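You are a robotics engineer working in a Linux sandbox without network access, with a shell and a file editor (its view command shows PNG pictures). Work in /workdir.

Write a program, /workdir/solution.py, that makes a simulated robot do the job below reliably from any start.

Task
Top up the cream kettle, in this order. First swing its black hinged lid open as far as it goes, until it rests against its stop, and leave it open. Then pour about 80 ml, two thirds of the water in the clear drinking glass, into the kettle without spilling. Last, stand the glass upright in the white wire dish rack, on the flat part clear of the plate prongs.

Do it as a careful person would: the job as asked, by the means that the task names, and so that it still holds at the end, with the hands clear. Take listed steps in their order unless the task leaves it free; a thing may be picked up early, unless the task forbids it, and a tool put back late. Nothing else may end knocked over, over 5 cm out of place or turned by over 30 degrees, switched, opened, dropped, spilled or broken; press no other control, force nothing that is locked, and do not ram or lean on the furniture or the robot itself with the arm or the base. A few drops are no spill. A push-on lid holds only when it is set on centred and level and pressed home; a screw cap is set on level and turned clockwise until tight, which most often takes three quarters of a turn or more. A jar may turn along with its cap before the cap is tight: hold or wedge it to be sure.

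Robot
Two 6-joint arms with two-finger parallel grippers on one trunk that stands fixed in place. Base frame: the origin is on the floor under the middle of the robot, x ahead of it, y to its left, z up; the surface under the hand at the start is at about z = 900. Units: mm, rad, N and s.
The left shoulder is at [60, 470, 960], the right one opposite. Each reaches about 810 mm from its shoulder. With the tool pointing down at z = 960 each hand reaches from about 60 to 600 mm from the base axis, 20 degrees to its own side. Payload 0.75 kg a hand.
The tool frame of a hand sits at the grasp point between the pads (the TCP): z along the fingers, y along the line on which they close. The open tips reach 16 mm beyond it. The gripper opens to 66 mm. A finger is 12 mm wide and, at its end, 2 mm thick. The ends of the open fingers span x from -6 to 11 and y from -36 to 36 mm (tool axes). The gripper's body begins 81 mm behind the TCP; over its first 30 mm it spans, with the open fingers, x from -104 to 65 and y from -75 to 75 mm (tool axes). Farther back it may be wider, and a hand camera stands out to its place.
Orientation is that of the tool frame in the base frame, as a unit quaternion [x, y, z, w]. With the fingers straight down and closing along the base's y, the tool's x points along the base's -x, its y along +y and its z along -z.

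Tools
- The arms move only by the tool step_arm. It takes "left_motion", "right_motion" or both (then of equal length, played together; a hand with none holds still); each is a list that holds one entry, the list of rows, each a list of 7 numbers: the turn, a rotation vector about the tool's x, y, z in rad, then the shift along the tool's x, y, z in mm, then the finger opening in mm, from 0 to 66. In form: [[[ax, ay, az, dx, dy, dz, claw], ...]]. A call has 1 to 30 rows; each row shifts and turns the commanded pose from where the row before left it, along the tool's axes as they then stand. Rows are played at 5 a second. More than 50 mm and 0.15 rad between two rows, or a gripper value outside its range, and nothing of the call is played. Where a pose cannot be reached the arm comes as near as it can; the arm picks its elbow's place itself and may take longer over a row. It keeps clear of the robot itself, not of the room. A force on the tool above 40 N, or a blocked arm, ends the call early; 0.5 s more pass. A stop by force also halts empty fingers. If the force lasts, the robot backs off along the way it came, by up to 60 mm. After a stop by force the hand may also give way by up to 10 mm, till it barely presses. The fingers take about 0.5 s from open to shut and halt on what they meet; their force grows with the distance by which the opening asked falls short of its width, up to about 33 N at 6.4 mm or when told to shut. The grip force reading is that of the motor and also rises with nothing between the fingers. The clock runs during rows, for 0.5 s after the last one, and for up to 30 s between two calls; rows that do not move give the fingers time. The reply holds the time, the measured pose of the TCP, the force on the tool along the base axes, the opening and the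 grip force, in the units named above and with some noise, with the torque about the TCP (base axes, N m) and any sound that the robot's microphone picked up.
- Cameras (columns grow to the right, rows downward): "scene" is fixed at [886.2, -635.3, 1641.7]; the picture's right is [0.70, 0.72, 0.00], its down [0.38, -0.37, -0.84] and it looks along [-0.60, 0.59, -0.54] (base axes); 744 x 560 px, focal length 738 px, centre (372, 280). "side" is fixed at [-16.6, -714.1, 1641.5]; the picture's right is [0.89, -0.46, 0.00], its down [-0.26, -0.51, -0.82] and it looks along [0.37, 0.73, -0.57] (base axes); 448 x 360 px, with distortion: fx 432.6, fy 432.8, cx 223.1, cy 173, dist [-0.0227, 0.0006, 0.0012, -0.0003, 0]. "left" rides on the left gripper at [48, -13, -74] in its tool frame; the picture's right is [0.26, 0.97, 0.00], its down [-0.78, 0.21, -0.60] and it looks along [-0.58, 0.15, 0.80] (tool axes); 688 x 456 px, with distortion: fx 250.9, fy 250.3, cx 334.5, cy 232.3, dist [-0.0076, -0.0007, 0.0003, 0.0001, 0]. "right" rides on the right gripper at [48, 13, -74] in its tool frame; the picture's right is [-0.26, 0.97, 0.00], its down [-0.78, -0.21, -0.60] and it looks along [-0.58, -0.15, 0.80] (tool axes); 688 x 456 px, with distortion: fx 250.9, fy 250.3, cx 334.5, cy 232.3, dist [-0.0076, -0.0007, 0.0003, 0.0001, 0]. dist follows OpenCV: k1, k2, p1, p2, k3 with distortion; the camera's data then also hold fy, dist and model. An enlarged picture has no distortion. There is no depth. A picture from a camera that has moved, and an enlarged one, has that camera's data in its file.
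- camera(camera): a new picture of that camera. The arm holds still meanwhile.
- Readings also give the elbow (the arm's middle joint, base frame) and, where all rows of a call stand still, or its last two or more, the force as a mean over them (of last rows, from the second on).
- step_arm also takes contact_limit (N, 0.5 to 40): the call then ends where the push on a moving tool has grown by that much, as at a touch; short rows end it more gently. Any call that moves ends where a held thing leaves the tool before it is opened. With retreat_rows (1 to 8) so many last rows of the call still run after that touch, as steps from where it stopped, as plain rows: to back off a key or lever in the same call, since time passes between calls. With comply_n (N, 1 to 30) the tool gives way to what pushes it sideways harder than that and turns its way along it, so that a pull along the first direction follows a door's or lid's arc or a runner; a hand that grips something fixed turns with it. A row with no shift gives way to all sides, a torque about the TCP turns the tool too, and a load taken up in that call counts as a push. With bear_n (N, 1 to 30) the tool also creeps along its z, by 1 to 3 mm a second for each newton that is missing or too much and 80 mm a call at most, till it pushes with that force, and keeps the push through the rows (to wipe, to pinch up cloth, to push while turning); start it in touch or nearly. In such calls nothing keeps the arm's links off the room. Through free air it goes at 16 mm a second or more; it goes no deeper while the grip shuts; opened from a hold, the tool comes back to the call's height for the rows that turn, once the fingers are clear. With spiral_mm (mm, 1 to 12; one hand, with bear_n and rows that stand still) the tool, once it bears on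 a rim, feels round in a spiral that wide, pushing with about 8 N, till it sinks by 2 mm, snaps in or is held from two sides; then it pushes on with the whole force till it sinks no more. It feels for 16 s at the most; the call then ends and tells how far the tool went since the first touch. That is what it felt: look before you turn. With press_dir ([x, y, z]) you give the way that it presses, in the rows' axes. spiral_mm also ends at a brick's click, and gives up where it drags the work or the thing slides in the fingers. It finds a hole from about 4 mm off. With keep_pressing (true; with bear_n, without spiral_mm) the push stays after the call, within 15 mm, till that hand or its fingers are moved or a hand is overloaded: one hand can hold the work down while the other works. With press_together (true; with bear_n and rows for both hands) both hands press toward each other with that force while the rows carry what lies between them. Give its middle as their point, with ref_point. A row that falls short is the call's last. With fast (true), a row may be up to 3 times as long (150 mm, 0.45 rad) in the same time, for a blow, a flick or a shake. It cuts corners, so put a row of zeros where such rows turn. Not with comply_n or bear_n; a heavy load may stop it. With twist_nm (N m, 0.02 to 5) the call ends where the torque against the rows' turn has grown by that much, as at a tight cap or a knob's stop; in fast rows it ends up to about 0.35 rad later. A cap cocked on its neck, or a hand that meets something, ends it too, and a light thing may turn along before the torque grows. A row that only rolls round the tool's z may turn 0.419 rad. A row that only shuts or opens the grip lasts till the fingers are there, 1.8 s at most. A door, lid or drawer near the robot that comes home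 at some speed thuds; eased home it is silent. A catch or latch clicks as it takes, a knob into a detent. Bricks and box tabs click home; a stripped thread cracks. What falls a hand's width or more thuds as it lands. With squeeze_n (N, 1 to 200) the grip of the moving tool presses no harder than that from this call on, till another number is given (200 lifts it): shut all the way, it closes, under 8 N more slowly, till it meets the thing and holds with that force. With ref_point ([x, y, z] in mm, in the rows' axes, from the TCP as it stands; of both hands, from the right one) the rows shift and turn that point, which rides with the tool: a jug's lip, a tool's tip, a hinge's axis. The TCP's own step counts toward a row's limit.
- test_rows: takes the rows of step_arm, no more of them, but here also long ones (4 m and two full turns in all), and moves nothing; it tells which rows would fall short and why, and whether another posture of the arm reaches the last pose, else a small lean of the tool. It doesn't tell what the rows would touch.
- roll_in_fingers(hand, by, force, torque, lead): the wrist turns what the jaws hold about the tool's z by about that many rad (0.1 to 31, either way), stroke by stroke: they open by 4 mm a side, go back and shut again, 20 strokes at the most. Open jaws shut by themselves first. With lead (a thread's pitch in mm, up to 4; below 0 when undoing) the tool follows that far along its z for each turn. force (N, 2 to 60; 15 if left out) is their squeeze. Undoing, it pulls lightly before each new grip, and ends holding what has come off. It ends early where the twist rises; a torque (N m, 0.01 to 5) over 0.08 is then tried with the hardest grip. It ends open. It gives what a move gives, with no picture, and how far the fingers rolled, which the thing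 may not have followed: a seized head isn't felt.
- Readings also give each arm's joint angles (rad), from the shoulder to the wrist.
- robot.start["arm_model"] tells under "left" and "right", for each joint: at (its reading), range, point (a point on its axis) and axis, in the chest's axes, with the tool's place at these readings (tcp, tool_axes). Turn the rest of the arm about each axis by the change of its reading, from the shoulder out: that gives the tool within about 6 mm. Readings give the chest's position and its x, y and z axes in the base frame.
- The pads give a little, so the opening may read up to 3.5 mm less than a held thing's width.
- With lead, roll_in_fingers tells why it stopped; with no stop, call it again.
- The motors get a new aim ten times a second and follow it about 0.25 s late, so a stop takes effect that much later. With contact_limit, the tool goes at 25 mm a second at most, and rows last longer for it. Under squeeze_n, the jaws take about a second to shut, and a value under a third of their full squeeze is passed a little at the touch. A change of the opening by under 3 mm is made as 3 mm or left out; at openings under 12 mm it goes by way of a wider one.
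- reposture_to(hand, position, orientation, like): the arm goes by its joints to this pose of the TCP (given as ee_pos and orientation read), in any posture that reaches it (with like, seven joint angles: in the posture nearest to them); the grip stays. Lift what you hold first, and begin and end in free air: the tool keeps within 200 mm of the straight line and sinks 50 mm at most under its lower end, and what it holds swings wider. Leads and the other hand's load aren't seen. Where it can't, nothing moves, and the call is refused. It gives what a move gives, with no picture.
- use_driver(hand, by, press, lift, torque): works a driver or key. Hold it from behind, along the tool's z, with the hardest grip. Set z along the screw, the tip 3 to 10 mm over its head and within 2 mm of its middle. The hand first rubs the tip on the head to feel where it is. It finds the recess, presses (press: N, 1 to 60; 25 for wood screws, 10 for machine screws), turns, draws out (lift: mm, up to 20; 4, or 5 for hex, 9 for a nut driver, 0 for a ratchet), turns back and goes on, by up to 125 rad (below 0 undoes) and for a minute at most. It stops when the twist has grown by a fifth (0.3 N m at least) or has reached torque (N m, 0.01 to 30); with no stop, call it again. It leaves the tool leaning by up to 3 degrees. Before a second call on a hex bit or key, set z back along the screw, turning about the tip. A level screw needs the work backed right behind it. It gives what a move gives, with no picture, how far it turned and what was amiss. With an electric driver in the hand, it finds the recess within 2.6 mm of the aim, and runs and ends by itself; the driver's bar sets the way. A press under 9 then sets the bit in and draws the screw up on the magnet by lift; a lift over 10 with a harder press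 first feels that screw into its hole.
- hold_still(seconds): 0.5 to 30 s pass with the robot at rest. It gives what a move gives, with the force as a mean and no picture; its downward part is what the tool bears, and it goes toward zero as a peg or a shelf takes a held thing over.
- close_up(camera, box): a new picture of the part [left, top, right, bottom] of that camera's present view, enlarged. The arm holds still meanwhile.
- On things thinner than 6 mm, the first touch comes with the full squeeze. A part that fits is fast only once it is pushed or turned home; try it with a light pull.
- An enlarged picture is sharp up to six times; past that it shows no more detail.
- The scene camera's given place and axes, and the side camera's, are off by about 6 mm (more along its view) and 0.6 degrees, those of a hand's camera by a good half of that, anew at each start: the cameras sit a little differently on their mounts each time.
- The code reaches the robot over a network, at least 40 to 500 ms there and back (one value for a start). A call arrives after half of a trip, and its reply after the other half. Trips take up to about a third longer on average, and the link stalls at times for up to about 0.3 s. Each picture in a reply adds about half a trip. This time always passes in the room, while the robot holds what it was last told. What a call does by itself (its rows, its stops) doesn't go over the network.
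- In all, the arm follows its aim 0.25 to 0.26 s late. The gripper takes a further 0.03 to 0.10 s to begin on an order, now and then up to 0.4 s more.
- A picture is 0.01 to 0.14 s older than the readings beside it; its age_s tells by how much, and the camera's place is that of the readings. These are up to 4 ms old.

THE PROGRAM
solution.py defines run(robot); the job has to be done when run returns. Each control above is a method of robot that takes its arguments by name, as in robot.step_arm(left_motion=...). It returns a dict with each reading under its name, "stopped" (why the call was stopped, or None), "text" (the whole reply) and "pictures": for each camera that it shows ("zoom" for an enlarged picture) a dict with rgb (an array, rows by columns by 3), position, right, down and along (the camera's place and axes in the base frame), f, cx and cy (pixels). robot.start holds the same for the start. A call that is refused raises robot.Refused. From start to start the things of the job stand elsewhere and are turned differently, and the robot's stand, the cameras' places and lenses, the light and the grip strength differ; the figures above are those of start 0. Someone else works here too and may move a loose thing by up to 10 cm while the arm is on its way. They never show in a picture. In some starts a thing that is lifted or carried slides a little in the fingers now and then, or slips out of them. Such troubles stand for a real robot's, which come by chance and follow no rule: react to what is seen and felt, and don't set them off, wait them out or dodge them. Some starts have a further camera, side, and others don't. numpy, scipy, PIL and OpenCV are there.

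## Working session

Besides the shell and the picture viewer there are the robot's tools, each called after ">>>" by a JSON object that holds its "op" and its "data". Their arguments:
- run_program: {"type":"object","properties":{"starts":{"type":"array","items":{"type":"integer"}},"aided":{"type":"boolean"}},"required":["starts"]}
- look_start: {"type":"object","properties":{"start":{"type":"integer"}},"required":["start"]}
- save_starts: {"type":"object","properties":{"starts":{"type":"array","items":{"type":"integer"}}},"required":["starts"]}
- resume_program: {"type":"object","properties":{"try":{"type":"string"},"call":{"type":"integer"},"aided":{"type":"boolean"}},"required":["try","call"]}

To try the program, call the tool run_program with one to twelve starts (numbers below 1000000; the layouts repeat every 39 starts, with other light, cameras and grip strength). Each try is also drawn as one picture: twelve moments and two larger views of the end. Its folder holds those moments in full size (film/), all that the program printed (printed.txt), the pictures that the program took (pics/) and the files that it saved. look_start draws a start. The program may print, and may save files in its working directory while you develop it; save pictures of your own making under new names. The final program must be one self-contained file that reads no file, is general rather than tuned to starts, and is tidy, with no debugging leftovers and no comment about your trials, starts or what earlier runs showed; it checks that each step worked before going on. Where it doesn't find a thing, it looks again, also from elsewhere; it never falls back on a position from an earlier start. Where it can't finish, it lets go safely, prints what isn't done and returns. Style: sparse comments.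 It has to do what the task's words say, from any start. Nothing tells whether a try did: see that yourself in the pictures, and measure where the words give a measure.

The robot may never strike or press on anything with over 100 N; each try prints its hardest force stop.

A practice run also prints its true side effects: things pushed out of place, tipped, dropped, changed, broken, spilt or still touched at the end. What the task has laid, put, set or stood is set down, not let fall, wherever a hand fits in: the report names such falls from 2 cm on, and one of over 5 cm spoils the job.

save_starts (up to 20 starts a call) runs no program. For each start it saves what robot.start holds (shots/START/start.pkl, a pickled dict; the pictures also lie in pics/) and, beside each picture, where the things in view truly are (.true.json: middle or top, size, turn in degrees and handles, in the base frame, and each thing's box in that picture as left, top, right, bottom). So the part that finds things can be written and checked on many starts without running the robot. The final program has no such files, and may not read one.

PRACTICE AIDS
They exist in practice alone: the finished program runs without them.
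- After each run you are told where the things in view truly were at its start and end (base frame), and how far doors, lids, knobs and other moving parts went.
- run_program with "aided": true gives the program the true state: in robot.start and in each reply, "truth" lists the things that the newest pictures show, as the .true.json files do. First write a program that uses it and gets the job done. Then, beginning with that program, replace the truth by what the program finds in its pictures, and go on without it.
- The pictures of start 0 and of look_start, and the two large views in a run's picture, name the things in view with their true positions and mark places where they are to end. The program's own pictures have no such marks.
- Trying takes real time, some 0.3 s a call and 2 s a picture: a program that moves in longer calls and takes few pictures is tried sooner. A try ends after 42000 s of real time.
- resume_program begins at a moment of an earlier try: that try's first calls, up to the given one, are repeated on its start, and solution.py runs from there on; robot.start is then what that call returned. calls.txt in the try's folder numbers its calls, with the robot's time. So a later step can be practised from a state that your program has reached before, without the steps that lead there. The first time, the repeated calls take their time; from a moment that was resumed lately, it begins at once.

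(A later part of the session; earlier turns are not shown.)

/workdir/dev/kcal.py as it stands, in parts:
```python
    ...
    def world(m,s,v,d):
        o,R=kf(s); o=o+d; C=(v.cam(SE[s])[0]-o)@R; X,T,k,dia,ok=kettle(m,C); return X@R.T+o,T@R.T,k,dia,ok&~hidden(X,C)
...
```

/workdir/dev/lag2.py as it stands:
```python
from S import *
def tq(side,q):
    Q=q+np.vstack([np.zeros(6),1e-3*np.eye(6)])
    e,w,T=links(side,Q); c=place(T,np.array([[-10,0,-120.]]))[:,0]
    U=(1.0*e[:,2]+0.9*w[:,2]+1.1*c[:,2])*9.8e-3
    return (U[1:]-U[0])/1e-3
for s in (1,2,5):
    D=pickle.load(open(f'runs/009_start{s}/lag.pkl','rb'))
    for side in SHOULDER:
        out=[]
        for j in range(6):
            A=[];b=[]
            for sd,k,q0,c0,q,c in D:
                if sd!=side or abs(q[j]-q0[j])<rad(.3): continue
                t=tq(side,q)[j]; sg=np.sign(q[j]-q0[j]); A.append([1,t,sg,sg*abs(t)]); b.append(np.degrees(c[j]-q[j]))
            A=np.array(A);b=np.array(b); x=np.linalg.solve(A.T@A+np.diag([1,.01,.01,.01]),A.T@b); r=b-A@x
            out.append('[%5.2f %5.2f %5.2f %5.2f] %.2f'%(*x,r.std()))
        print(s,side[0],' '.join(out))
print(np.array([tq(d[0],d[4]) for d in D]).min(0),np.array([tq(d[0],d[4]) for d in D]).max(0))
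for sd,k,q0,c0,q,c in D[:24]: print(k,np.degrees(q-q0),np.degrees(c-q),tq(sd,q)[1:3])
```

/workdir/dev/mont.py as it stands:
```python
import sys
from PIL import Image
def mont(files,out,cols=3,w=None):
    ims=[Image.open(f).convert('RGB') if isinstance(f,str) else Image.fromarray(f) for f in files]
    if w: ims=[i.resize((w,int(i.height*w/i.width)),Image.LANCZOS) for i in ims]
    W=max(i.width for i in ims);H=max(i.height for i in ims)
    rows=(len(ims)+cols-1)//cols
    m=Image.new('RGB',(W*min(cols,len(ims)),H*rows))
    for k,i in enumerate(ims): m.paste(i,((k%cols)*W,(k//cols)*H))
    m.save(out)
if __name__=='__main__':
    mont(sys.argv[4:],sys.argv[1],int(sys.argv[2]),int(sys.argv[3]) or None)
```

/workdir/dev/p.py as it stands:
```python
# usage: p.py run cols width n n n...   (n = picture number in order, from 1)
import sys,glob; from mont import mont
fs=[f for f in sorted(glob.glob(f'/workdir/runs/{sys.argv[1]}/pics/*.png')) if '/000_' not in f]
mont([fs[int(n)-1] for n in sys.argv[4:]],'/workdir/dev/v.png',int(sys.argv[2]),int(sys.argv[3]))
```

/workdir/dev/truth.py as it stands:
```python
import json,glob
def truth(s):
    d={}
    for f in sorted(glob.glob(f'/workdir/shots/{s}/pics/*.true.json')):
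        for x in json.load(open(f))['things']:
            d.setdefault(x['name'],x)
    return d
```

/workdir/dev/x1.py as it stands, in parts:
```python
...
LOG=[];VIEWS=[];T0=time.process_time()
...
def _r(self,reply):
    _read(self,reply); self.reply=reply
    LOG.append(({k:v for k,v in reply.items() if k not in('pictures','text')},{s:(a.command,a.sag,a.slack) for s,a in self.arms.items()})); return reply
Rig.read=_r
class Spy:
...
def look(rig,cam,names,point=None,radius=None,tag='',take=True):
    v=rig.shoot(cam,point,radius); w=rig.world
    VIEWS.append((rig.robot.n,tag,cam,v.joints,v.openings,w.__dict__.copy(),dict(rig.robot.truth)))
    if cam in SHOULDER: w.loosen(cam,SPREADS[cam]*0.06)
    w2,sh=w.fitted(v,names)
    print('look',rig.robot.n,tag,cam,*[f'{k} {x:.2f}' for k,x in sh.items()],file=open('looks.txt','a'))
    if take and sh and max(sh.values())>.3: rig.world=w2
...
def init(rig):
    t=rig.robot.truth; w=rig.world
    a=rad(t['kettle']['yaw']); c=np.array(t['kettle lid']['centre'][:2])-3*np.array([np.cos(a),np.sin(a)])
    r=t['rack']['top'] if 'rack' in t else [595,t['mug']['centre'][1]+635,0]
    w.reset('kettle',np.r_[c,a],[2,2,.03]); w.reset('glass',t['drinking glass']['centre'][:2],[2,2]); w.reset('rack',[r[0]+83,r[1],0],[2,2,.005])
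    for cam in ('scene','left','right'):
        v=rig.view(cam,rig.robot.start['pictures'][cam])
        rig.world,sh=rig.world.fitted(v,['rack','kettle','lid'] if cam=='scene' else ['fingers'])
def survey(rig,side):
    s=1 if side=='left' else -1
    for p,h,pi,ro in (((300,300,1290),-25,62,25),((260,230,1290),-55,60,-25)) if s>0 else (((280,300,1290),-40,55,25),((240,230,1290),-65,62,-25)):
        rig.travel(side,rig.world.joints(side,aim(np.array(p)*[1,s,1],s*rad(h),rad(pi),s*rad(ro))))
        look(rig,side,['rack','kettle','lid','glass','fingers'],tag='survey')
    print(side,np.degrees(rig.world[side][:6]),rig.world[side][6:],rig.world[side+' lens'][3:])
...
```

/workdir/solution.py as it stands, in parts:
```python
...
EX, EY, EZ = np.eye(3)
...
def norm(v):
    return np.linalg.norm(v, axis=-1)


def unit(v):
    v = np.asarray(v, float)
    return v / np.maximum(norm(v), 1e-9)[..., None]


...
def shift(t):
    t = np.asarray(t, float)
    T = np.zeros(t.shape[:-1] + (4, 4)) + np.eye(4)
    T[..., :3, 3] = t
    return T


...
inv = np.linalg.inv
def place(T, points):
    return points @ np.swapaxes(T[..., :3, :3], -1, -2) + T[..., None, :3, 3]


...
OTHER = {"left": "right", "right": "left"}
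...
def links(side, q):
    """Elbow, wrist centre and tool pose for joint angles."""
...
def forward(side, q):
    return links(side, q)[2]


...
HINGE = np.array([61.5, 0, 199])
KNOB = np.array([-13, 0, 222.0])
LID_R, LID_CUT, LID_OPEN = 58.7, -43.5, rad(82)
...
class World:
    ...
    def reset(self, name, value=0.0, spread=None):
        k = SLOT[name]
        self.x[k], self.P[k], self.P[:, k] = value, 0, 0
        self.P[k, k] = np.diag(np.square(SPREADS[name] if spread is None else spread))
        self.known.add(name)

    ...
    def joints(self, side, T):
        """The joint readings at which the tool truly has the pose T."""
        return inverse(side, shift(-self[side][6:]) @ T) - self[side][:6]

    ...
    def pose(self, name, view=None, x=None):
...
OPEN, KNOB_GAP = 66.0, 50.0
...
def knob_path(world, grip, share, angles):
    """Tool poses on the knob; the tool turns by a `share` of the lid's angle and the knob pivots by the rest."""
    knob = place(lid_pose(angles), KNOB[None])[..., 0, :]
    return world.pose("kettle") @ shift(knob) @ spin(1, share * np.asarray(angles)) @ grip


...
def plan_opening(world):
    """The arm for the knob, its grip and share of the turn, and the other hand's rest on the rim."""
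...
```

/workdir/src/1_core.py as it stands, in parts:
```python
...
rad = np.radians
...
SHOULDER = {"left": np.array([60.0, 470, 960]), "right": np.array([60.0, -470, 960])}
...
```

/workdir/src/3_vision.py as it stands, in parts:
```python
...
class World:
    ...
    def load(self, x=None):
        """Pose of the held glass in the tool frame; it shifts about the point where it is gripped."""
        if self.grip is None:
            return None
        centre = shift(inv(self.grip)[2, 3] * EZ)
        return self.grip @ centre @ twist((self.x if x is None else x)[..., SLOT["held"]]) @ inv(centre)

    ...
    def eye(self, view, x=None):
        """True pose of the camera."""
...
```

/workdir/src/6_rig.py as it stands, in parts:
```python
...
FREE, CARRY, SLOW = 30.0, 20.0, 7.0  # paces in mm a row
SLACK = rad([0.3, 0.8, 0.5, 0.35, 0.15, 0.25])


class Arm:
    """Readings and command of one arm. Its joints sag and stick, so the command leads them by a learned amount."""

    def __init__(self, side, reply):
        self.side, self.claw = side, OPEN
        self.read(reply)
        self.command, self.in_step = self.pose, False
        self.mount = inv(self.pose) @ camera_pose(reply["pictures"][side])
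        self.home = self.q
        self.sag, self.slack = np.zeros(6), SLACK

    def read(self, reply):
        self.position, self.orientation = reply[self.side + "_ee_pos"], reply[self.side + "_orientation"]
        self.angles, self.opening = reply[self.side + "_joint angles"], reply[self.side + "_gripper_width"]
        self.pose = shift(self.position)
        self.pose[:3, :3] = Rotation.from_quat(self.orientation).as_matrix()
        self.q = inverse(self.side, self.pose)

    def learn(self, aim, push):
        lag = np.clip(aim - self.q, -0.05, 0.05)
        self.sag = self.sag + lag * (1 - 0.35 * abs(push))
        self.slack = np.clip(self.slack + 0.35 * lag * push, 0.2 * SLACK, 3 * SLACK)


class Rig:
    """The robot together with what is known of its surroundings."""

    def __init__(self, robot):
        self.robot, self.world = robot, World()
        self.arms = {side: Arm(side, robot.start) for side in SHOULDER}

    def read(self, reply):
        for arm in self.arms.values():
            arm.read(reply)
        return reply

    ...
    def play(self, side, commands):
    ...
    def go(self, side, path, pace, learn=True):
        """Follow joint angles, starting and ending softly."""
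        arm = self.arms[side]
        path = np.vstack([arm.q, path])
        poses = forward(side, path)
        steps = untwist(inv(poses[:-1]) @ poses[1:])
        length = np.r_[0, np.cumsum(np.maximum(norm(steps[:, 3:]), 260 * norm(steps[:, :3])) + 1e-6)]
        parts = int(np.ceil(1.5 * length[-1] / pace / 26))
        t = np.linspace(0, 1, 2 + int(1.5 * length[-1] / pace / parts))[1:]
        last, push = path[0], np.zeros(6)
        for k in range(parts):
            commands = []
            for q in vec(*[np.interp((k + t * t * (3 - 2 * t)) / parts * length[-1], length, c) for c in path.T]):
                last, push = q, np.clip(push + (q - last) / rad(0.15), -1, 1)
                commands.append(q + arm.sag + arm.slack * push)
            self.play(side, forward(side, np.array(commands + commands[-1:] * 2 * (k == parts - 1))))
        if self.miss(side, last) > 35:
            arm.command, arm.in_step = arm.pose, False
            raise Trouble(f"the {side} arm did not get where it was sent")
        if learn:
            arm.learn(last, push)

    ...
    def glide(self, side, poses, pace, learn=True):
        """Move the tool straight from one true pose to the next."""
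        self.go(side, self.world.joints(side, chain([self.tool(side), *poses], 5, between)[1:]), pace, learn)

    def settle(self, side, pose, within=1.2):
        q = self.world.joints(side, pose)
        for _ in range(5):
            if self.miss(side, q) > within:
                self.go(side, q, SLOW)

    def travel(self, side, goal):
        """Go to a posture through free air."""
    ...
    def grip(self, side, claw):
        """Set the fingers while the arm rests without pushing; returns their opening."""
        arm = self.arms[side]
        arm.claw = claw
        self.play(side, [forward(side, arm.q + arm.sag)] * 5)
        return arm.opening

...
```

>>> {"op": "run_program", "data": {"starts": [1,2,5], "aided": true}}

```text
start 1: the program ran to its end; ended at 418 s after 139 calls; force stops 0; side effects: kettle lid was not taken as far as it goes; picture: runs/009_start1/film.png
truly, at the start (base frame, mm): kettle lid middle [411.0, 17.0, 1099.0], turned to -0.0 degrees (shut 0.0, open 82.0); drinking glass middle [415.0, 157.0, 956.0], turned 78.0 degrees; kettle middle [410.0, -11.0, 998.0], turned -90.0 degrees; sponge middle [450.0, 605.0, 916.0]; dishwasher tablet middle [570.0, -470.0, 911.0], turned -83.0 degrees; dishwasher tablet middle [567.0, -432.0, 911.0], turned -86.0 degrees; tablet dish middle [570.0, -470.0, 917.0], turned -86.0 degrees; dishwasher tablet middle [573.0, -508.0, 911.0], turned -80.0 degrees; mug middle [565.0, -325.0, 947.0], turned -130.0 degrees; steel scourer middle [563.0, 606.0, 915.0]; dishwasher program dial middle [255.0, 340.0, 777.0], turned to 0.0 degrees (shut 0.0, open 240.0); washing-up liquid middle [665.0, 605.0, 1012.0], turned -15.0 degrees; carrot end middle [615.0, -665.0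, 914.0], turned -80.0 degrees; carrot end middle [595.0, -700.0, 918.0], turned 50.0 degrees; teaspoon middle [665.0, -510.0, 907.0], turned -82.0 degrees
truly, at the end (base frame, mm): kettle lid middle [411.0, 17.0, 1099.0], turned to -0.0 degrees (shut 0.0, open 82.0); drinking glass middle [415.0, 157.0, 956.0], turned 78.0 degrees; kettle middle [410.0, -11.0, 998.0], turned -90.0 degrees; sponge middle [450.0, 605.0, 916.0]; dishwasher tablet middle [567.0, -432.0, 911.0], turned -86.0 degrees; dishwasher tablet middle [570.0, -470.0, 911.0], turned -83.0 degrees; tablet dish middle [570.0, -470.0, 917.0], turned -86.0 degrees; dishwasher tablet middle [573.0, -508.0, 911.0], turned -80.0 degrees; mug middle [565.0, -325.0, 947.0], turned -130.0 degrees; steel scourer middle [563.0, 606.0, 915.0]; dishwasher program dial middle [255.0, 340.0, 777.0], turned to 0.0 degrees (shut 0.0, open 240.0); washing-up liquid middle [665.0, 605.0, 1012.0], turned -15.0 degrees; carrot end middle [615.0, -665.0, 914.0], turned -80.0 degrees; carrot end middle [595.0, -700.0, 918.0], turned 50.0 degrees; teaspoon middle [665.0, -510.0, 907.0], turned -82.0 degrees
truly, parts that move: kettle lid turns from 0 (shut) to 82 (open) degrees: -0 at the start, -0 to -0 on the way, -0 at the end; dishwasher program dial turns from 0 (shut) to 240 (open) degrees: 0 at the start, 0 to 0 on the way, 0 at the end; kettle switch turns from 0 (shut) to 14 (open) degrees: -0 at the start, -0 to -0 on the way, -0 at the end; dishwasher start button slides from 0 (shut) to 2 (open) mm: -0 at the start, -0 to -0 on the way, -0 at the end; top kitchen unit drawer slides from 0 (shut) to 460 (open) mm: 0 at the start, 0 to 0 on the way, 0 at the end

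start 2: the program ran to its end; ended at 405 s after 139 calls; force stops 0; side effects: kettle lid was not taken as far as it goes; picture: runs/009_start2/film.png
truly, at the start (base frame, mm): kettle lid middle [349.0, -18.0, 1099.0], turned to -0.0 degrees (shut 0.0, open 82.0); drinking glass middle [327.0, 255.0, 956.0], turned -120.0 degrees; kettle middle [357.0, -45.0, 998.0], turned -72.0 degrees; rack top [595.0, 260.0, 928.0], turned -90.0 degrees; sponge middle [450.0, 555.0, 916.0]; mug middle [565.0, -375.0, 947.0], turned -130.0 degrees; dishwasher tablet middle [567.0, -482.0, 911.0], turned -86.0 degrees; steel scourer middle [563.0, 556.0, 915.0]; dishwasher tablet middle [570.0, -520.0, 911.0], turned -83.0 degrees; tablet dish middle [570.0, -520.0, 917.0], turned -86.0 degrees; dishwasher tablet middle [573.0, -558.0, 911.0], turned -80.0 degrees; washing-up liquid middle [665.0, 555.0, 1012.0], turned -15.0 degrees; dishwasher program dial middle [255.0, 290.0, 777.0], turned to 0.0 degrees (shut 0.0, open 240.0); kettle switch middle [272.0, -97.0, 922.0], turned to -0.0 degrees (shut 0.0, open 14.0)
truly, at the end (base frame, mm): kettle lid middle [364.0, -9.0, 1099.0], turned to -0.0 degrees (shut 0.0, open 82.0); drinking glass middle [327.0, 255.0, 956.0], turned -120.0 degrees; kettle middle [367.0, -37.0, 998.0], turned -83.0 degrees; rack top [595.0, 260.0, 928.0], turned -90.0 degrees; sponge middle [450.0, 555.0, 916.0]; dishwasher tablet middle [567.0, -482.0, 911.0], turned -86.0 degrees; mug middle [565.0, -375.0, 947.0], turned -130.0 degrees; dishwasher tablet middle [570.0, -520.0, 911.0], turned -83.0 degrees; tablet dish middle [570.0, -520.0, 917.0], turned -86.0 degrees; steel scourer middle [563.0, 556.0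, 915.0]; dishwasher tablet middle [573.0, -558.0, 911.0], turned -80.0 degrees; washing-up liquid middle [665.0, 555.0, 1012.0], turned -15.0 degrees; dishwasher program dial middle [255.0, 290.0, 777.0], turned to 0.0 degrees (shut 0.0, open 240.0)
truly, parts that move: kettle lid turns from 0 (shut) to 82 (open) degrees: -0 at the start, -0 to -0 on the way, -0 at the end; dishwasher program dial turns from 0 (shut) to 240 (open) degrees: 0 at the start, 0 to 0 on the way, 0 at the end; kettle switch turns from 0 (shut) to 14 (open) degrees: -0 at the start, -0 to -0 on the way, 0 at the end; top kitchen unit drawer slides from 0 (shut) to 460 (open) mm: 0 at the start, 0 to 0 on the way, 0 at the end

start 5: the program ran to its end; ended at 418 s after 139 calls; force stops 0; side effects: kettle lid was not taken as far as it goes; picture: runs/009_start5/film.png
truly, at the start (base frame, mm): kettle lid middle [369.0, 9.0, 1099.0], turned to -0.0 degrees (shut 0.0, open 82.0); drinking glass middle [369.0, 242.0, 956.0], turned 150.0 degrees; kettle middle [350.0, -11.0, 998.0], turned -132.0 degrees; rack top [595.0, 360.0, 928.0], turned -90.0 degrees; sponge middle [450.0, 655.0, 916.0]; dishwasher tablet middle [573.0, -458.0, 911.0], turned -80.0 degrees; dishwasher tablet middle [570.0, -420.0, 911.0], turned -83.0 degrees; tablet dish middle [570.0, -420.0, 917.0], turned -86.0 degrees; dishwasher tablet middle [567.0, -382.0, 911.0], turned -86.0 degrees; dishwasher program dial middle [255.0, 390.0, 777.0], turned to 0.0 degrees (shut 0.0, open 240.0); steel scourer middle [563.0, 656.0, 915.0]; mug middle [565.0, -275.0, 947.0], turned -130.0 degrees; carrot end middle [595.0, -650.0, 918.0], turned 50.0 degrees; carrot end middle [615.0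, -615.0, 914.0], turned -80.0 degrees; side plate middle [615.0, -640.0, 910.0], turned -90.0 degrees; washing-up liquid middle [665.0, 655.0, 1012.0], turned -15.0 degrees
truly, at the end (base frame, mm): kettle lid middle [369.0, 9.0, 1099.0], turned to -0.0 degrees (shut 0.0, open 82.0); drinking glass middle [369.0, 242.0, 956.0], turned 150.0 degrees; kettle middle [350.0, -11.0, 998.0], turned -132.0 degrees; rack top [595.0, 360.0, 928.0], turned -90.0 degrees; sponge middle [450.0, 655.0, 916.0]; dishwasher tablet middle [573.0, -458.0, 911.0], turned -80.0 degrees; dishwasher tablet middle [570.0, -420.0, 911.0], turned -83.0 degrees; tablet dish middle [570.0, -420.0, 917.0], turned -86.0 degrees; dishwasher tablet middle [567.0, -382.0, 911.0], turned -86.0 degrees; dishwasher program dial middle [255.0, 390.0, 777.0], turned to 0.0 degrees (shut 0.0, open 240.0); mug middle [565.0, -275.0, 947.0], turned -130.0 degrees; steel scourer middle [563.0, 656.0, 915.0]; carrot end middle [595.0, -650.0, 918.0], turned 50.0 degrees; carrot end middle [615.0, -615.0, 914.0], turned -80.0 degrees; side plate middle [615.0, -640.0, 910.0], turned -90.0 degrees; teaspoon middle [665.0, -460.0, 907.0], turned -82.0 degrees
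truly, parts that move: kettle lid turns from 0 (shut) to 82 (open) degrees: -0 at the start, -0 to -0 on the way, -0 at the end; dishwasher program dial turns from 0 (shut) to 240 (open) degrees: 0 at the start, 0 to 0 on the way, 0 at the end; kettle switch turns from 0 (shut) to 14 (open) degrees: -0 at the start, -0 to -0 on the way, -0 at the end; top kitchen unit drawer slides from 0 (shut) to 460 (open) mm: 0 at the start, 0 to 0 on the way, 0 at the end
```

```bash
cd /workdir && python dev/lag2.py
```

```text
1 l [-0.20  0.00  0.11  0.00] 0.18 [-0.02  0.13  0.43  0.06] 0.22 [-0.37  0.03  1.38 -0.17] 0.29 [ 0.13  0.46  0.07  0.07] 0.26 [ 0.14  0.13  0.24 -0.11] 0.27 [-0.16 -0.86  0.00  2.47] 0.31
1 r [-0.12  0.00  0.11  0.00] 0.19 [-0.11  0.15  0.48  0.06] 0.24 [ 0.06  0.02  0.17  0.02] 0.37 [ 0.10  0.62  0.02  0.19] 0.21 [ 0.31  0.97  0.13 -0.05] 0.24 [-0.14  1.12  0.14  0.09] 0.25
2 l [-0.10  0.00  0.12  0.00] 0.23 [-0.01  0.14  0.57  0.04] 0.24 [ 0.25  0.10 -1.05  0.24] 0.34 [ 0.09  0.59  0.06  0.06] 0.26 [ 0.15  0.56  0.29 -0.31] 0.27 [-0.07 -0.17  0.07  2.05] 0.27
2 r [-0.10  0.00  0.11  0.00] 0.18 [-0.32  0.10  0.25  0.07] 0.28 [ 0.25  0.10 -0.30  0.09] 0.30 [ 0.04  0.77  0.16 -0.03] 0.21 [-0.02  0.50  0.22 -0.17] 0.23 [ 0.06 -0.41  0.15  1.37] 0.27
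5 l [ 0.16  0.00  0.12  0.00] 0.19 [-0.12  0.11  0.49  0.05] 0.22 [-0.08  0.09 -1.45  0.28] 0.43 [-0.09  0.51  0.01  0.15] 0.25 [ 0.07  0.21  0.16 -0.10] 0.29 [ 0.08  0.38  0.10 -0.36] 0.27
5 r [-0.13  0.00  0.09  0.00] 0.20 [-0.15  0.08  0.52  0.06] 0.20 [-0.04  0.14 -1.10  0.24] 0.40 [ 0.24  0.37  0.10  0.17] 0.20 [-0.25 -0.25  0.17 -0.17] 0.28 [ 0.04  1.60  0.12  1.05] 0.22
[  0.   -12.09  -6.62  -0.86  -0.79  -0.08] [ 0.   -1.39 -4.87  0.85  0.01  0.08]
0 [-53.57  20.43 -29.2  -25.74 -39.44  82.69] [-0.17 -0.28 -0.5  -0.01 -0.22 -0.08] [-7.88 -5.87]
1 [ 1.42  3.4  -1.93  2.04 -1.67  1.96] [ 0.04 -0.18 -0.57  0.09 -0.55 -0.04] [-8.47 -5.94]
2 [ 1.03 -0.02  0.72 -1.57 -1.17  1.61] [-0.07 -1.5   0.31 -0.12 -0.76  0.22] [-8.49 -5.97]
0 [ 13.19 -23.57  24.54 -14.72  23.32   8.34] [ 0.01 -0.97 -0.58 -0.26  0.46 -0.12] [-4.5  -5.64]
1 [-1.55  2.55  1.83 -1.87 -1.87  1.98] [-0.06  0.3  -0.41 -0.38  0.03 -0.09] [-5.03 -5.77]
2 [0.33 3.23 1.34 1.8  0.84 1.59] [ 0.21  0.07 -0.26 -0.38  0.2  -0.  ] [-5.61 -5.85]
0 [-20.41   8.02  -3.84   6.84 -42.58 -52.88] [-0.23  0.09 -1.32  0.03 -0.12 -0.44] [-7.53 -6.51]
1 [-1.72  3.57  1.27  2.18 -2.27  1.21] [-0.01  0.01 -0.39 -0.15  0.15  0.45] [-8.14 -6.56]
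2 [ 1.14  2.3   0.32  1.11 -0.43  1.05] [ 0.1  -0.19 -0.19 -0.08 -0.16  0.01] [-8.5  -6.57]
0 [ 13.6   28.18 -43.7   81.54  13.36 -73.44] [ 0.27 -0.53 -0.34  0.29 -0.1  -0.13] [-12.09  -6.24]
1 [ 1.57 -1.9   2.27 -2.03  1.76 -1.91] [ 0.2  -2.45 -0.41  0.18  0.14 -0.22] [-11.86  -6.24]
2 [-0.67  0.79  1.58 -0.75  1.04  1.43] [-0.3  -0.28 -0.75  0.03  0.13  0.36] [-12.01  -6.29]
0 [ -0.01 -30.02  24.6  -49.6   24.19   1.73] [ 0.13 -1.74 -0.36 -0.12  0.39  0.06] [-7.46 -5.98]
1 [ 1.35  2.08  1.99 -1.91  1.86 -2.15] [ 0.3   0.   -0.35 -0.21  0.52  0.11] [-7.83 -6.04]
2 [-1.4   1.61 -1.55 -1.12  1.89 -1.26] [ 0.08 -0.17 -0.76 -0.46  0.32 -0.04] [-8.05 -6.01]
0 [-18.51  10.92 -28.89  -4.78   1.15  50.45] [-0.03 -0.19 -1.   -0.28  0.07  0.07] [-9.1  -5.43]
1 [-1.32  4.02 -3.06  1.68 -1.5   2.05] [-0.21 -0.71  0.05  0.19 -0.73  0.02] [-9.73 -5.49]
2 [-0.65 -1.91 -1.17  2.    1.18 -1.63] [ 0.05 -2.51 -0.04 -0.18 -0.36  0.17] [-9.3  -5.34]
0 [-10.27 -21.74  46.74  22.07 -53.76  10.05] [-0.11 -1.97 -0.05  0.01 -0.21  0.06] [-7.28 -6.59]
1 [ 1.38 -3.56  2.16  2.27  1.76 -2.01] [ 0.12 -1.91 -0.21 -0.25  0.33 -0.04] [-6.69 -6.56]
2 [ 0.21  0.03  0.36 -1.92 -0.56 -1.68] [ 0.27 -0.75  0.14  0.27 -0.53 -0.28] [-6.71 -6.57]
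0 [  3.53 -10.44  17.92   8.52  -0.62 -85.91] [ 0.48 -1.68  0.11 -0.46 -0.35  0.28] [-5.13 -6.62]
1 [ 1.66 -3.75  2.22 -2.66  2.32  2.17] [ 0.32 -1.43 -0.11  0.05 -0.36  0.21] [-4.53 -6.6 ]
2 [ 1.34  1.69 -0.35  0.3  -0.97  0.39] [-0.2  -0.18 -0.61  0.91 -0.13 -0.81] [-4.81 -6.62]
```

```bash
cd /workdir
cat > dev/lag3.py <<'EOF'
exec(open('dev/lag2.py').read().split('for s in (1')[0].replace('from S','import sys;sys.path.insert(0,"dev")\nfrom S'))
D=[d for s in (1,5) for d in pickle.load(open(f'runs/009_start{s}/lag.pkl','rb'))]
for j in range(6):
    A=[];b=[];Q=[]
    for sd,k,q0,c0,q,c in D:
        if abs(q[j]-q0[j])<rad(.5): continue
        t=tq(sd,q)[j]; sg=np.sign(q[j]-q0[j]); A.append([t,sg,sg*abs(t)*(j==1)]); b.append(np.degrees(c[j]-q[j])); Q.append(k)
    A=np.array(A);b=np.array(b);Q=np.array(Q); x=np.linalg.solve(A.T@A+np.eye(3)*.1,A.T@b); r=b-A@x
    print(j,x.round(3),r.mean().round(2),r.std().round(2),[ (r*A[:,1])[Q==k].mean().round(2) for k in range(3)])
EOF
python dev/lag3.py
```

```text
0 [0.  0.1 0. ] -0.07 0.23 [np.float64(0.04), np.float64(-0.02), np.float64(-0.03)]
1 [0.13 0.52 0.06] -0.01 0.27 [np.float64(0.0), np.float64(0.02), np.float64(-0.03)]
2 [0.09 0.29 0.  ] -0.0 0.46 [np.float64(0.08), np.float64(-0.04), np.float64(-0.04)]
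3 [0.52 0.1  0.  ] 0.1 0.27 [np.float64(-0.01), np.float64(0.02), np.float64(-0.01)]
4 [0.14 0.12 0.  ] 0.01 0.31 [np.float64(0.01), np.float64(-0.03), np.float64(0.01)]
5 [0.36 0.12 0.  ] -0.05 0.29 [np.float64(0.0), np.float64(0.02), np.float64(-0.02)]
```

```bash
cd /workdir && cat >> dev/lag3.py <<'EOF'
for s in (1,5):
  D=pickle.load(open(f'runs/009_start{s}/lag.pkl','rb'))
  for side in SHOULDER:
    for j in (0,1,2,4):
        R=np.array([(q[j],np.degrees(c[j]-q[j]),np.sign(q[j]-q0[j]),tq(sd,q)[j]) for sd,k,q0,c0,q,c in D if sd==side and abs(q[j]-q0[j])>rad(.5)])
        best=[]
        for f in np.arange(1,400,.5):
            A=np.c_[np.ones(len(R)),R[:,2],R[:,3],R[:,2]*R[:,3],np.sin(f*R[:,0]),np.cos(f*R[:,0])]; x=np.linalg.lstsq(A,R[:,1],rcond=None)[0]; best.append(((R[:,1]-A@x).std(),f))
        b=np.array(sorted(best)); print(s,side,j,b[:2].ravel(),np.median(b[:,0]).round(2))
EOF
python dev/lag3.py | tail -16
```

```text
1 left 0 [  0.16 279.5    0.16 280.  ] 0.18
1 left 1 [ 0.14 15.5   0.14 15.  ] 0.15
1 left 2 [0.24 3.5  0.24 4.  ] 0.27
1 left 4 [ 0.24 36.    0.24 36.5 ] 0.26
1 right 0 [0.14 1.   0.14 1.5 ] 0.17
1 right 1 [  0.18 317.5    0.18 318.  ] 0.2
1 right 2 [0.33 1.5  0.33 2.  ] 0.37
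1 right 4 [ 0.22 28.5   0.22 28.  ] 0.24
5 left 0 [  0.18 265.     0.18 265.5 ] 0.19
5 left 1 [  0.2 199.    0.2 198.5] 0.22
5 left 2 [ 0.36 11.5   0.37 11.  ] 0.43
5 left 4 [0.27 6.5  0.27 7.  ] 0.29
5 right 0 [0.17 1.   0.17 1.5 ] 0.2
5 right 1 [  0.18 173.5    0.18 174.  ] 0.2
5 right 2 [0.29 2.5  0.29 2.  ] 0.34
5 right 4 [  0.25 151.     0.25 151.5 ] 0.28
```

```bash
cd /workdir && python - <<'EOF'
p='src/6_rig.py'; s=open(p).read()
s=s.replace('''SLACK = rad([0.3, 0.8, 0.5, 0.35, 0.15, 0.25])
''','''SOFTNESS = rad([0, 0.13, 0.09, 0.5, 0.3, 0.4])  # per N m of weight
SLACK, SLACK_UNDER_LOAD = rad([0.13, 0.52, 0.35, 0.12, 0.13, 0.12]), rad([0, 0.06, 0, 0, 0, 0])
''')
s=s.replace('''"""Readings and command of one arm. Its joints sag and stick, so the command leads them by a learned amount."""''','''"""Readings and command of one arm. Its joints sag and stick, so the command has to lead them."""''')
s=s.replace('''        self.sag, self.slack = np.zeros(6), SLACK
''','''        self.trim, self.payload = np.zeros(6), 0.0
''')
a=s.index('    def learn(self, aim, push):'); b=s.index('class Rig')
s=s[:a]+'''    def lead(self, q, push=0.0):
        """The command that brings the joints to q when they move in the directions `push`."""
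        elbow, wrist, tool = links(self.side, q + np.vstack([np.zeros(6), 1e-3 * np.eye(6)]))
        hand = place(tool, np.array([[-10, 0, -120.0]]))[:, 0]
        energy = 9.8 * (elbow + 0.9 * wrist + 1.1 * hand + self.payload * tool[:, :3, 3])[:, 2]
        torque = energy[0] - energy[1:]
        return forward(self.side, q + self.trim - SOFTNESS * torque + push * (SLACK + SLACK_UNDER_LOAD * abs(torque)))


'''+s[b:]
s=s.replace('''commands.append(q + arm.sag + arm.slack * push)
            self.play(side, forward(side, np.array(commands + commands[-1:] * 2 * (k == parts - 1))))''','''commands.append(arm.lead(q, push))
            self.play(side, commands + commands[-1:] * 2 * (k == parts - 1))''')
s=s.replace('''            arm.learn(last, push)''','''            arm.trim = np.clip(0.7 * arm.trim + 0.6 * (last - arm.q) if length[-1] > 40 else arm.trim + 0.7 * (last - arm.q), -0.03, 0.03)''')
s=s.replace("[forward(side, arm.q + arm.sag)] * 5","[arm.lead(arm.q)] * 5")
open(p,'w').write(s)
p='dev/x1.py'; s=open(p).read()
s=s.replace("(a.command,a.sag,a.slack)","(a.command,a.trim,a.trim)")
open(p,'w').write(s)
EOF
cat > dev/x2.py <<'EOF'
def brief(rig,tag,side,base):
    t=rig.robot.truth; r=rig.reply; o=OTHER[side]
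    print(tag,'lid',t['kettle lid']['now'],t['kettle']['centre'][:2],t['kettle']['yaw'],t['kettle']['tilt'],'knob',knob_at(rig,side),r[side+'_gripper_width'],'press',rig.arms[o].pose[:3,3]-base[o][:3,3],file=open('lid.txt','a'))
def knob_at(rig,side):
    p=place(inv(rig.world.pose('kettle'))@rig.tool(side),np.array([[0,0,6.]]))[0]-HINGE; k=KNOB-HINGE
    return np.array([np.degrees(np.arctan2(p[2],-p[0])-np.arctan2(k[2],-k[0])),np.hypot(p[0],p[2])-norm(k),p[1]])
def lid2(rig):
    for s in SHOULDER: survey(rig,s); rig.travel(s,rig.arms[s].home)
    side,grip,share,rest=plan_opening(rig.world)[1]; o=OTHER[side]; arm=rig.arms[side]; arm.claw=KNOB_GAP; rig.arms[o].claw=0
    pr=lambda up: shift(up*EZ)@rig.world.pose('kettle')@rest
    at=lambda a,back=0: knob_path(rig.world,grip,share,a)@shift(-back*EZ)
    rig.travel(o,rig.world.joints(o,pr(60))); look(rig,o,['rack','kettle','lid'],tag='press60')
    rig.glide(o,[pr(12)],SLOW); rig.settle(o,pr(12))
    rig.travel(side,rig.world.joints(side,at(0,90))); look(rig,side,['rack','kettle','lid','fingers'],tag='knob90')
    rig.glide(side,[at(0,35)],SLOW); rig.settle(side,at(0,35)); look(rig,side,['rack','kettle','lid','fingers'],tag='knob35')
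    rig.glide(o,[pr(-3)],SLOW/2,False); c0=rig.arms[o].command; rig.play(o,[shift(-d*EZ)@c0 for d in (5,10,15,20,25,30,30)])
    look(rig,side,['kettle','lid','fingers'],tag='knob35')
    rig.glide(side,[at(0)],SLOW); rig.settle(side,at(0),2); rig.grip(side,0)
    K=rig.world.pose('kettle')[:3,3]
    base={s:a.pose for s,a in rig.arms.items()}; brief(rig,'0',side,base)
    up=rig.world.pose('kettle')[:3,:3]@unit([.2,0,1]); c1=arm.command; k0=knob_at(rig,side)
    for d in range(8,60,5):
        rig.play(side,[shift(d*up)@c1]*2); brief(rig,f'F{d}',side,base)
        if knob_at(rig,side)[0]-k0[0]>4: break
    rig.play(side,[arm.lead(arm.q)]*2); brief(rig,'free',side,base)
    for a1 in (20,35,50,62,72,78,82,85,88):
        rig.glide(side,[at(rad(a1))],SLOW,learn=a1<75); brief(rig,f'A{a1:.0f}',side,base)
    look(rig,'scene',[],K+200*EZ,120,tag='top'); look(rig,side,[],tag='top')
    rig.play(side,[arm.lead(arm.q)]*3); brief(rig,'relaxed',side,base)
    rig.grip(side,30); brief(rig,'w30',side,base)
    rig.grip(side,KNOB_GAP); brief(rig,'w50',side,base); rig.world.reset('lid',LID_OPEN,[.05]); rig.glide(side,[rig.tool(side)@shift(-60*EZ)],CARRY); look(rig,side,[],tag='lidopen'); brief(rig,'away',side,base)
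    rig.play(o,[shift(-d*EZ)@c0 for d in (20,10,0)]); rig.glide(o,[pr(25)],SLOW); brief(rig,'unpressed',side,base)
    for s in (side,o): rig.travel(s,rig.arms[s].home); rig.grip(s,OPEN)
    look(rig,'scene',['kettle','lid'],K+150*EZ,170,tag='open'); brief(rig,'end',side,base)
def run(robot):
    rig=Rig(Spy(robot))
    try: init(rig); lid2(rig)
    finally: pickle.dump((LOG,VIEWS),open('log.pkl','wb'))
EOF
cat src/*.py dev/x1.py dev/x2.py > solution.py
```

```text
(no output)
```

>>> {"op": "run_program", "data": {"starts": [0,21], "aided": true}}

```text
start 0: the program ran to its end; ended at 137 s after 62 calls; force stops 0; side effects: none; picture: runs/010_start0/film.png
truly, at the start (base frame, mm): kettle lid middle [340.0, -34.0, 1099.0], turned to -0.0 degrees (shut 0.0, open 82.0); drinking glass middle [456.0, 257.0, 956.0], turned 162.0 degrees; kettle middle [342.0, -62.0, 998.0], turned -84.0 degrees; rack top [595.0, 210.0, 928.0], turned -90.0 degrees; sponge middle [450.0, 505.0, 916.0]; mug middle [565.0, -425.0, 947.0], turned -130.0 degrees; steel scourer middle [563.0, 506.0, 915.0]; dishwasher tablet middle [567.0, -532.0, 911.0], turned -86.0 degrees; dishwasher tablet middle [570.0, -570.0, 911.0], turned -83.0 degrees; tablet dish middle [570.0, -570.0, 917.0], turned -86.0 degrees; dishwasher tablet middle [573.0, -608.0, 911.0], turned -80.0 degrees; washing-up liquid middle [665.0, 505.0, 1012.0], turned -15.0 degrees; top kitchen unit drawer middle [484.0, -353.0, 772.0], slid to 0.0 (shut 0.0, open 460.0); kettle switch middle [249.0, -96.0, 922.0], turned to -0.0 degrees (shut 0.0, open 14.0); dishwasher program dial middle [255.0, 240.0, 777.0], turned to 0.0 degrees (shut 0.0, open 240.0)
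truly, at the end (base frame, mm): kettle lid middle [345.0, -84.0, 1156.0], turned to 81.9 degrees (shut 0.0, open 82.0); drinking glass middle [456.0, 257.0, 956.0], turned 162.0 degrees; kettle middle [342.0, -62.0, 998.0], turned -83.0 degrees; rack top [595.0, 210.0, 928.0], turned -90.0 degrees; sponge middle [450.0, 505.0, 916.0]; mug middle [565.0, -425.0, 947.0], turned -130.0 degrees; steel scourer middle [563.0, 506.0, 915.0]; dishwasher tablet middle [567.0, -532.0, 911.0], turned -86.0 degrees; dishwasher tablet middle [570.0, -570.0, 911.0], turned -83.0 degrees; tablet dish middle [570.0, -570.0, 917.0], turned -86.0 degrees; dishwasher tablet middle [573.0, -608.0, 911.0], turned -80.0 degrees; washing-up liquid middle [665.0, 505.0, 1012.0], turned -15.0 degrees; kettle switch middle [249.0, -98.0, 922.0], turned to 0.0 degrees (shut 0.0, open 14.0); top kitchen unit drawer middle [484.0, -353.0, 772.0], slid to 0.0 (shut 0.0, open 460.0); dishwasher program dial middle [255.0, 240.0, 777.0], turned to 0.0 degrees (shut 0.0, open 240.0)
truly, parts that move: kettle lid turns from 0 (shut) to 82 (open) degrees: -0 at the start, -0 to 82 on the way, 81.9 at the end; top kitchen unit drawer slides from 0 (shut) to 460 (open) mm: 0 at the start, 0 to 0 on the way, 0 at the end; kettle switch turns from 0 (shut) to 14 (open) degrees: -0 at the start, -0 to -0 on the way, 0 at the end; dishwasher program dial turns from 0 (shut) to 240 (open) degrees: 0 at the start, 0 to 0 on the way, 0 at the end
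left [0.  0.1 0.1 0.7 2.3 2.4] [6.4 1.6 0.3] [-0.8 -2.2  3.1]
right [ 0.2 -0.   0.1  1.6 -0.7 -2.2] [-1.5 -2.4 -1.4] [3.5 2.8 2. ]

start 21: the program ran to its end; ended at 132 s after 56 calls; force stops 0; side effects: none; picture: runs/010_start21/film.png
truly, at the start (base frame, mm): kettle lid middle [339.0, -10.0, 1099.0], turned to -0.0 degrees (shut 0.0, open 82.0); drinking glass middle [375.0, 158.0, 956.0], turned -128.0 degrees; kettle middle [367.0, -11.0, 998.0], turned -2.0 degrees; rack top [595.0, 310.0, 928.0], turned -90.0 degrees; sponge middle [450.0, 605.0, 916.0]; dishwasher tablet middle [567.0, -432.0, 911.0], turned -86.0 degrees; dishwasher tablet middle [570.0, -470.0, 911.0], turned -83.0 degrees; tablet dish middle [570.0, -470.0, 917.0], turned -86.0 degrees; dishwasher tablet middle [573.0, -508.0, 911.0], turned -80.0 degrees; mug middle [565.0, -325.0, 947.0], turned -130.0 degrees; steel scourer middle [563.0, 606.0, 915.0]; dishwasher program dial middle [255.0, 340.0, 777.0], turned to 0.0 degrees (shut 0.0, open 240.0); washing-up liquid middle [665.0, 605.0, 1012.0], turned -15.0 degrees; kettle switch middle [388.0, -109.0, 922.0], turned to -0.0 degrees (shut 0.0, open 14.0); carrot end middle [615.0, -665.0, 914.0], turned -80.0 degrees; carrot end middle [595.0, -700.0, 918.0], turned 50.0 degrees
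truly, at the end (base frame, mm): kettle lid middle [387.0, -9.0, 1156.0], turned to 81.9 degrees (shut 0.0, open 82.0); drinking glass middle [375.0, 158.0, 956.0], turned -128.0 degrees; kettle middle [365.0, -9.0, 998.0], turned -2.0 degrees; rack top [595.0, 310.0, 928.0], turned -90.0 degrees; sponge middle [450.0, 605.0, 916.0]; dishwasher tablet middle [567.0, -432.0, 911.0], turned -86.0 degrees; dishwasher tablet middle [570.0, -470.0, 911.0], turned -83.0 degrees; tablet dish middle [570.0, -470.0, 917.0], turned -86.0 degrees; dishwasher tablet middle [573.0, -508.0, 911.0], turned -80.0 degrees; mug middle [565.0, -325.0, 947.0], turned -130.0 degrees; steel scourer middle [563.0, 606.0, 915.0]; washing-up liquid middle [665.0, 605.0, 1012.0], turned -15.0 degrees; carrot end middle [615.0, -665.0, 914.0], turned -80.0 degrees; kettle switch middle [386.0, -106.0, 922.0], turned to 0.0 degrees (shut 0.0, open 14.0); carrot end middle [595.0, -700.0, 918.0], turned 50.0 degrees
truly, parts that move: kettle lid turns from 0 (shut) to 82 (open) degrees: -0 at the start, -0 to 82 on the way, 81.9 at the end; dishwasher program dial turns from 0 (shut) to 240 (open) degrees: 0 at the start, 0 to 0 on the way, 0 at the end; kettle switch turns from 0 (shut) to 14 (open) degrees: -0 at the start, -0 to -0 on the way, 0 at the end; dishwasher start button slides from 0 (shut) to 2 (open) mm: -0 at the start, -0 to -0 on the way, -0 at the end; top kitchen unit drawer slides from 0 (shut) to 460 (open) mm: 0 at the start, 0 to 0 on the way, 0 at the end
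left [ 0.4 -0.2 -0.  -1.5 -0.5 -0.2] [-1.   0.8 -2. ] [ 1.1 -0.  -4.6]
right [ 0.6  0.   0.1 -2.2 -1.4 -2.1] [-1.9  1.2 -2.1] [-1.3 -2.2 -1.7]
```

```bash
cd /workdir && cat runs/010_start*/lid.txt
```

```text
0 lid 0.0 [343.0, -64.0] -85.0 0 knob [ 1.  -0.   0.3] 22.7 press [0. 0. 0.]
F8 lid 0.1 [342.0, -65.0] -85.0 0 knob [ 1.3 -1.1 -0.8] 22.7 press [-0.8 -1.4  0.2]
F13 lid 0.1 [341.0, -66.0] -85.0 0 knob [ 1.6 -1.8 -1.4] 22.7 press [-1.2 -1.8  0.3]
F18 lid 4.1 [341.0, -66.0] -85.0 0 knob [ 5.5 -1.3 -0.9] 22.7 press [-0.8 -1.5  0.2]
free lid 4.2 [341.0, -66.0] -85.0 0 knob [ 5.7 -1.3 -1. ] 22.7 press [-0.9 -1.5  0.2]
A20 lid 16.2 [342.0, -66.0] -85.0 0 knob [18.2 -1.8 -1.1] 22.7 press [-0.9 -1.6  0.2]
A35 lid 30.0 [342.0, -65.0] -85.0 0 knob [32.4 -1.4 -1. ] 22.7 press [-0.9 -1.6  0.2]
A50 lid 45.1 [342.0, -65.0] -85.0 0 knob [47.9 -1.  -1.3] 22.7 press [-0.8 -1.5  0.2]
A62 lid 58.0 [342.0, -65.0] -85.0 0 knob [61.2 -0.5 -1.5] 22.7 press [-0.9 -1.5  0.2]
A72 lid 68.0 [342.0, -65.0] -84.0 0 knob [71.3  0.3 -1.6] 22.7 press [-0.8 -1.5  0.2]
A78 lid 73.8 [343.0, -65.0] -84.0 0 knob [77.   0.6 -1.3] 22.7 press [-0.7 -1.5  0.2]
A82 lid 78.1 [343.0, -65.0] -84.0 0 knob [81.4  0.6 -0.8] 22.7 press [-0.7 -1.4  0.2]
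A85 lid 81.9 [343.0, -65.0] -84.0 0 knob [85.1  1.  -0.6] 22.7 press [-0.5 -1.4  0.3]
A88 lid 82.0 [343.0, -65.0] -84.0 0 knob [85.6  1.  -1.2] 22.7 press [-0.7 -1.8  0.3]
relaxed lid 82.0 [343.0, -65.0] -84.0 0 knob [85.7  1.  -1.2] 22.7 press [-0.7 -1.8  0.3]
w30 lid 82.0 [343.0, -65.0] -84.0 0 knob [87.4  2.8  1.9] 29.7 press [-0.7 -1.6  0.3]
w50 lid 82.0 [343.0, -65.0] -84.0 0 knob [88.5  5.1  4.4] 49.7 press [-0.7 -1.5  0.3]
away lid 82.0 [343.0, -65.0] -84.0 0 knob [122.7  32.   -1.1] 49.7 press [-0.7 -1.5  0.3]
unpressed lid 81.9 [342.0, -62.0] -83.0 0 knob [122.9  32.2  -1.7] 49.7 press [-0.7  0.2 30.3]
end lid 81.9 [342.0, -62.0] -83.0 0 knob [155.  295.8 -84.7] 65.6 press [ -8.4 455.9  54. ]
0 lid -0.0 [366.0, -12.0] -3.0 0 knob [-0.8 -1.  -0.4] 22.6 press [0. 0. 0.]
F8 lid 0.2 [366.0, -12.0] -3.0 0 knob [-0.6 -0.6 -0.8] 22.6 press [-0.3  0.   0.2]
F13 lid 1.1 [365.0, -13.0] -3.0 0 knob [ 0.3 -0.2 -1.1] 22.6 press [-0.7 -0.1  0.2]
F18 lid 11.9 [365.0, -13.0] -4.0 0 knob [12.1  1.1 -1.6] 22.4 press [-0.8 -0.1  0.2]
free lid 11.9 [365.0, -13.0] -4.0 0 knob [12.2  0.7 -1.5] 22.4 press [-0.5  0.1  0.2]
A20 lid 26.0 [365.0, -13.0] -4.0 0 knob [26.  -0.5 -1.6] 22.6 press [-0.5  0.2  0.2]
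A35 lid 37.4 [365.0, -13.0] -4.0 0 knob [36.9 -1.4 -1.8] 22.6 press [-0.6  0.3  0.2]
A50 lid 52.0 [365.0, -13.0] -4.0 0 knob [51.6 -2.  -2.2] 22.6 press [-0.7  0.4  0.2]
A62 lid 63.6 [365.0, -12.0] -3.0 0 knob [63.5 -2.1 -1.2] 22.6 press [-0.7  0.8  0.1]
A72 lid 73.9 [366.0, -11.0] -2.0 0 knob [74.6 -2.5  0.3] 22.6 press [-0.5  1.   0.1]
A78 lid 78.7 [365.0, -11.0] -2.0 0 knob [78.9 -2.1 -0. ] 22.6 press [-1.   0.8  0.1]
A82 lid 82.0 [366.0, -11.0] -2.0 0 knob [82.6 -2.4  0.3] 22.6 press [-0.8  0.9  0.1]
A85 lid 82.0 [366.0, -10.0] -2.0 0 knob [83.6 -2.7  1.2] 22.6 press [-0.3  1.1  0. ]
A88 lid 82.0 [366.0, -9.0] -2.0 0 knob [84.1 -2.7  2.1] 22.6 press [-0.1  1.   0.1]
relaxed lid 81.3 [366.0, -9.0] -2.0 0 knob [83.3 -2.6  2.3] 22.6 press [-0.2  0.9  0.2]
w30 lid 80.4 [366.0, -9.0] -2.0 0 knob [82.  -3.5  3.4] 29.6 press [-0.2  1.   0.2]
w50 lid 77.3 [366.0, -9.0] -2.0 0 knob [80.1 -3.6  5. ] 49.7 press [-0.2  0.9  0.1]
away lid 82.0 [366.0, -9.0] -2.0 0 knob [106.3  -2.8 -37.3] 49.7 press [-0.2  0.9  0.1]
unpressed lid 81.9 [365.0, -9.0] -2.0 0 knob [106.5  -2.6 -37.6] 49.7 press [ 0.6  1.9 28.5]
end lid 81.9 [365.0, -9.0] -2.0 0 knob [  17.5   13.2 -462.9] 65.5 press [ 20.9 464.9  54. ]
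```

```bash
cd /workdir
python - <<'EOF'
import sys; sys.path.insert(0,'dev')
from S import *
LOG,V=pickle.load(open('runs/006_start0/log.pkl','rb'))
print([(v[0],v[1],v[2]) for v in V])
EOF
cd dev && python p.py 006_start0 2 744 1 33 17 18 20 31
```

```text
[(1, 'level', 'scene'), (2, 'survey', 'right'), (3, 'survey', 'right'), (4, 'knob90', 'right'), (5, 'knob35', 'right'), (6, 'knob', 'right'), (7, 'knob', 'scene'), (8, 'lid20', 'scene'), (9, 'lid50', 'scene'), (10, 'lid75', 'scene'), (11, 'lid82', 'scene'), (12, 'lid87', 'scene'), (13, 'lidopen', 'right'), (14, 'open', 'scene'), (15, 'survey', 'left'), (16, 'survey', 'left'), (17, 'glass110', 'left'), (18, 'glass50', 'left'), (19, 'around', 'left'), (20, 'shut', 'left'), (21, 'lifted', 'left'), (22, 'tilt0', 'scene'), (23, 'tilt0', 'left'), (24, 'tilt45', 'scene'), (25, 'tilt45', 'left'), (26, 'tilt58', 'scene'), (27, 'tilt64', 'scene'), (28, 'tilt70', 'scene'), (29, 'tilt76', 'scene'), (30, 'tilt76', 'left'), (31, 'back', 'scene'), (32, 'left', 'left'), (33, 'level', 'scene'), (34, 'glass110', 'left'), (35, 'glass50', 'left'), (36, 'around', 'left'), (37, 'shut', 'left'), (38, 'lifted', 'left'), (39, 'over', 'left'), (40, 'low', 'left'), (41, 'left', 'left'), (42, 'end', 'scene')]
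```

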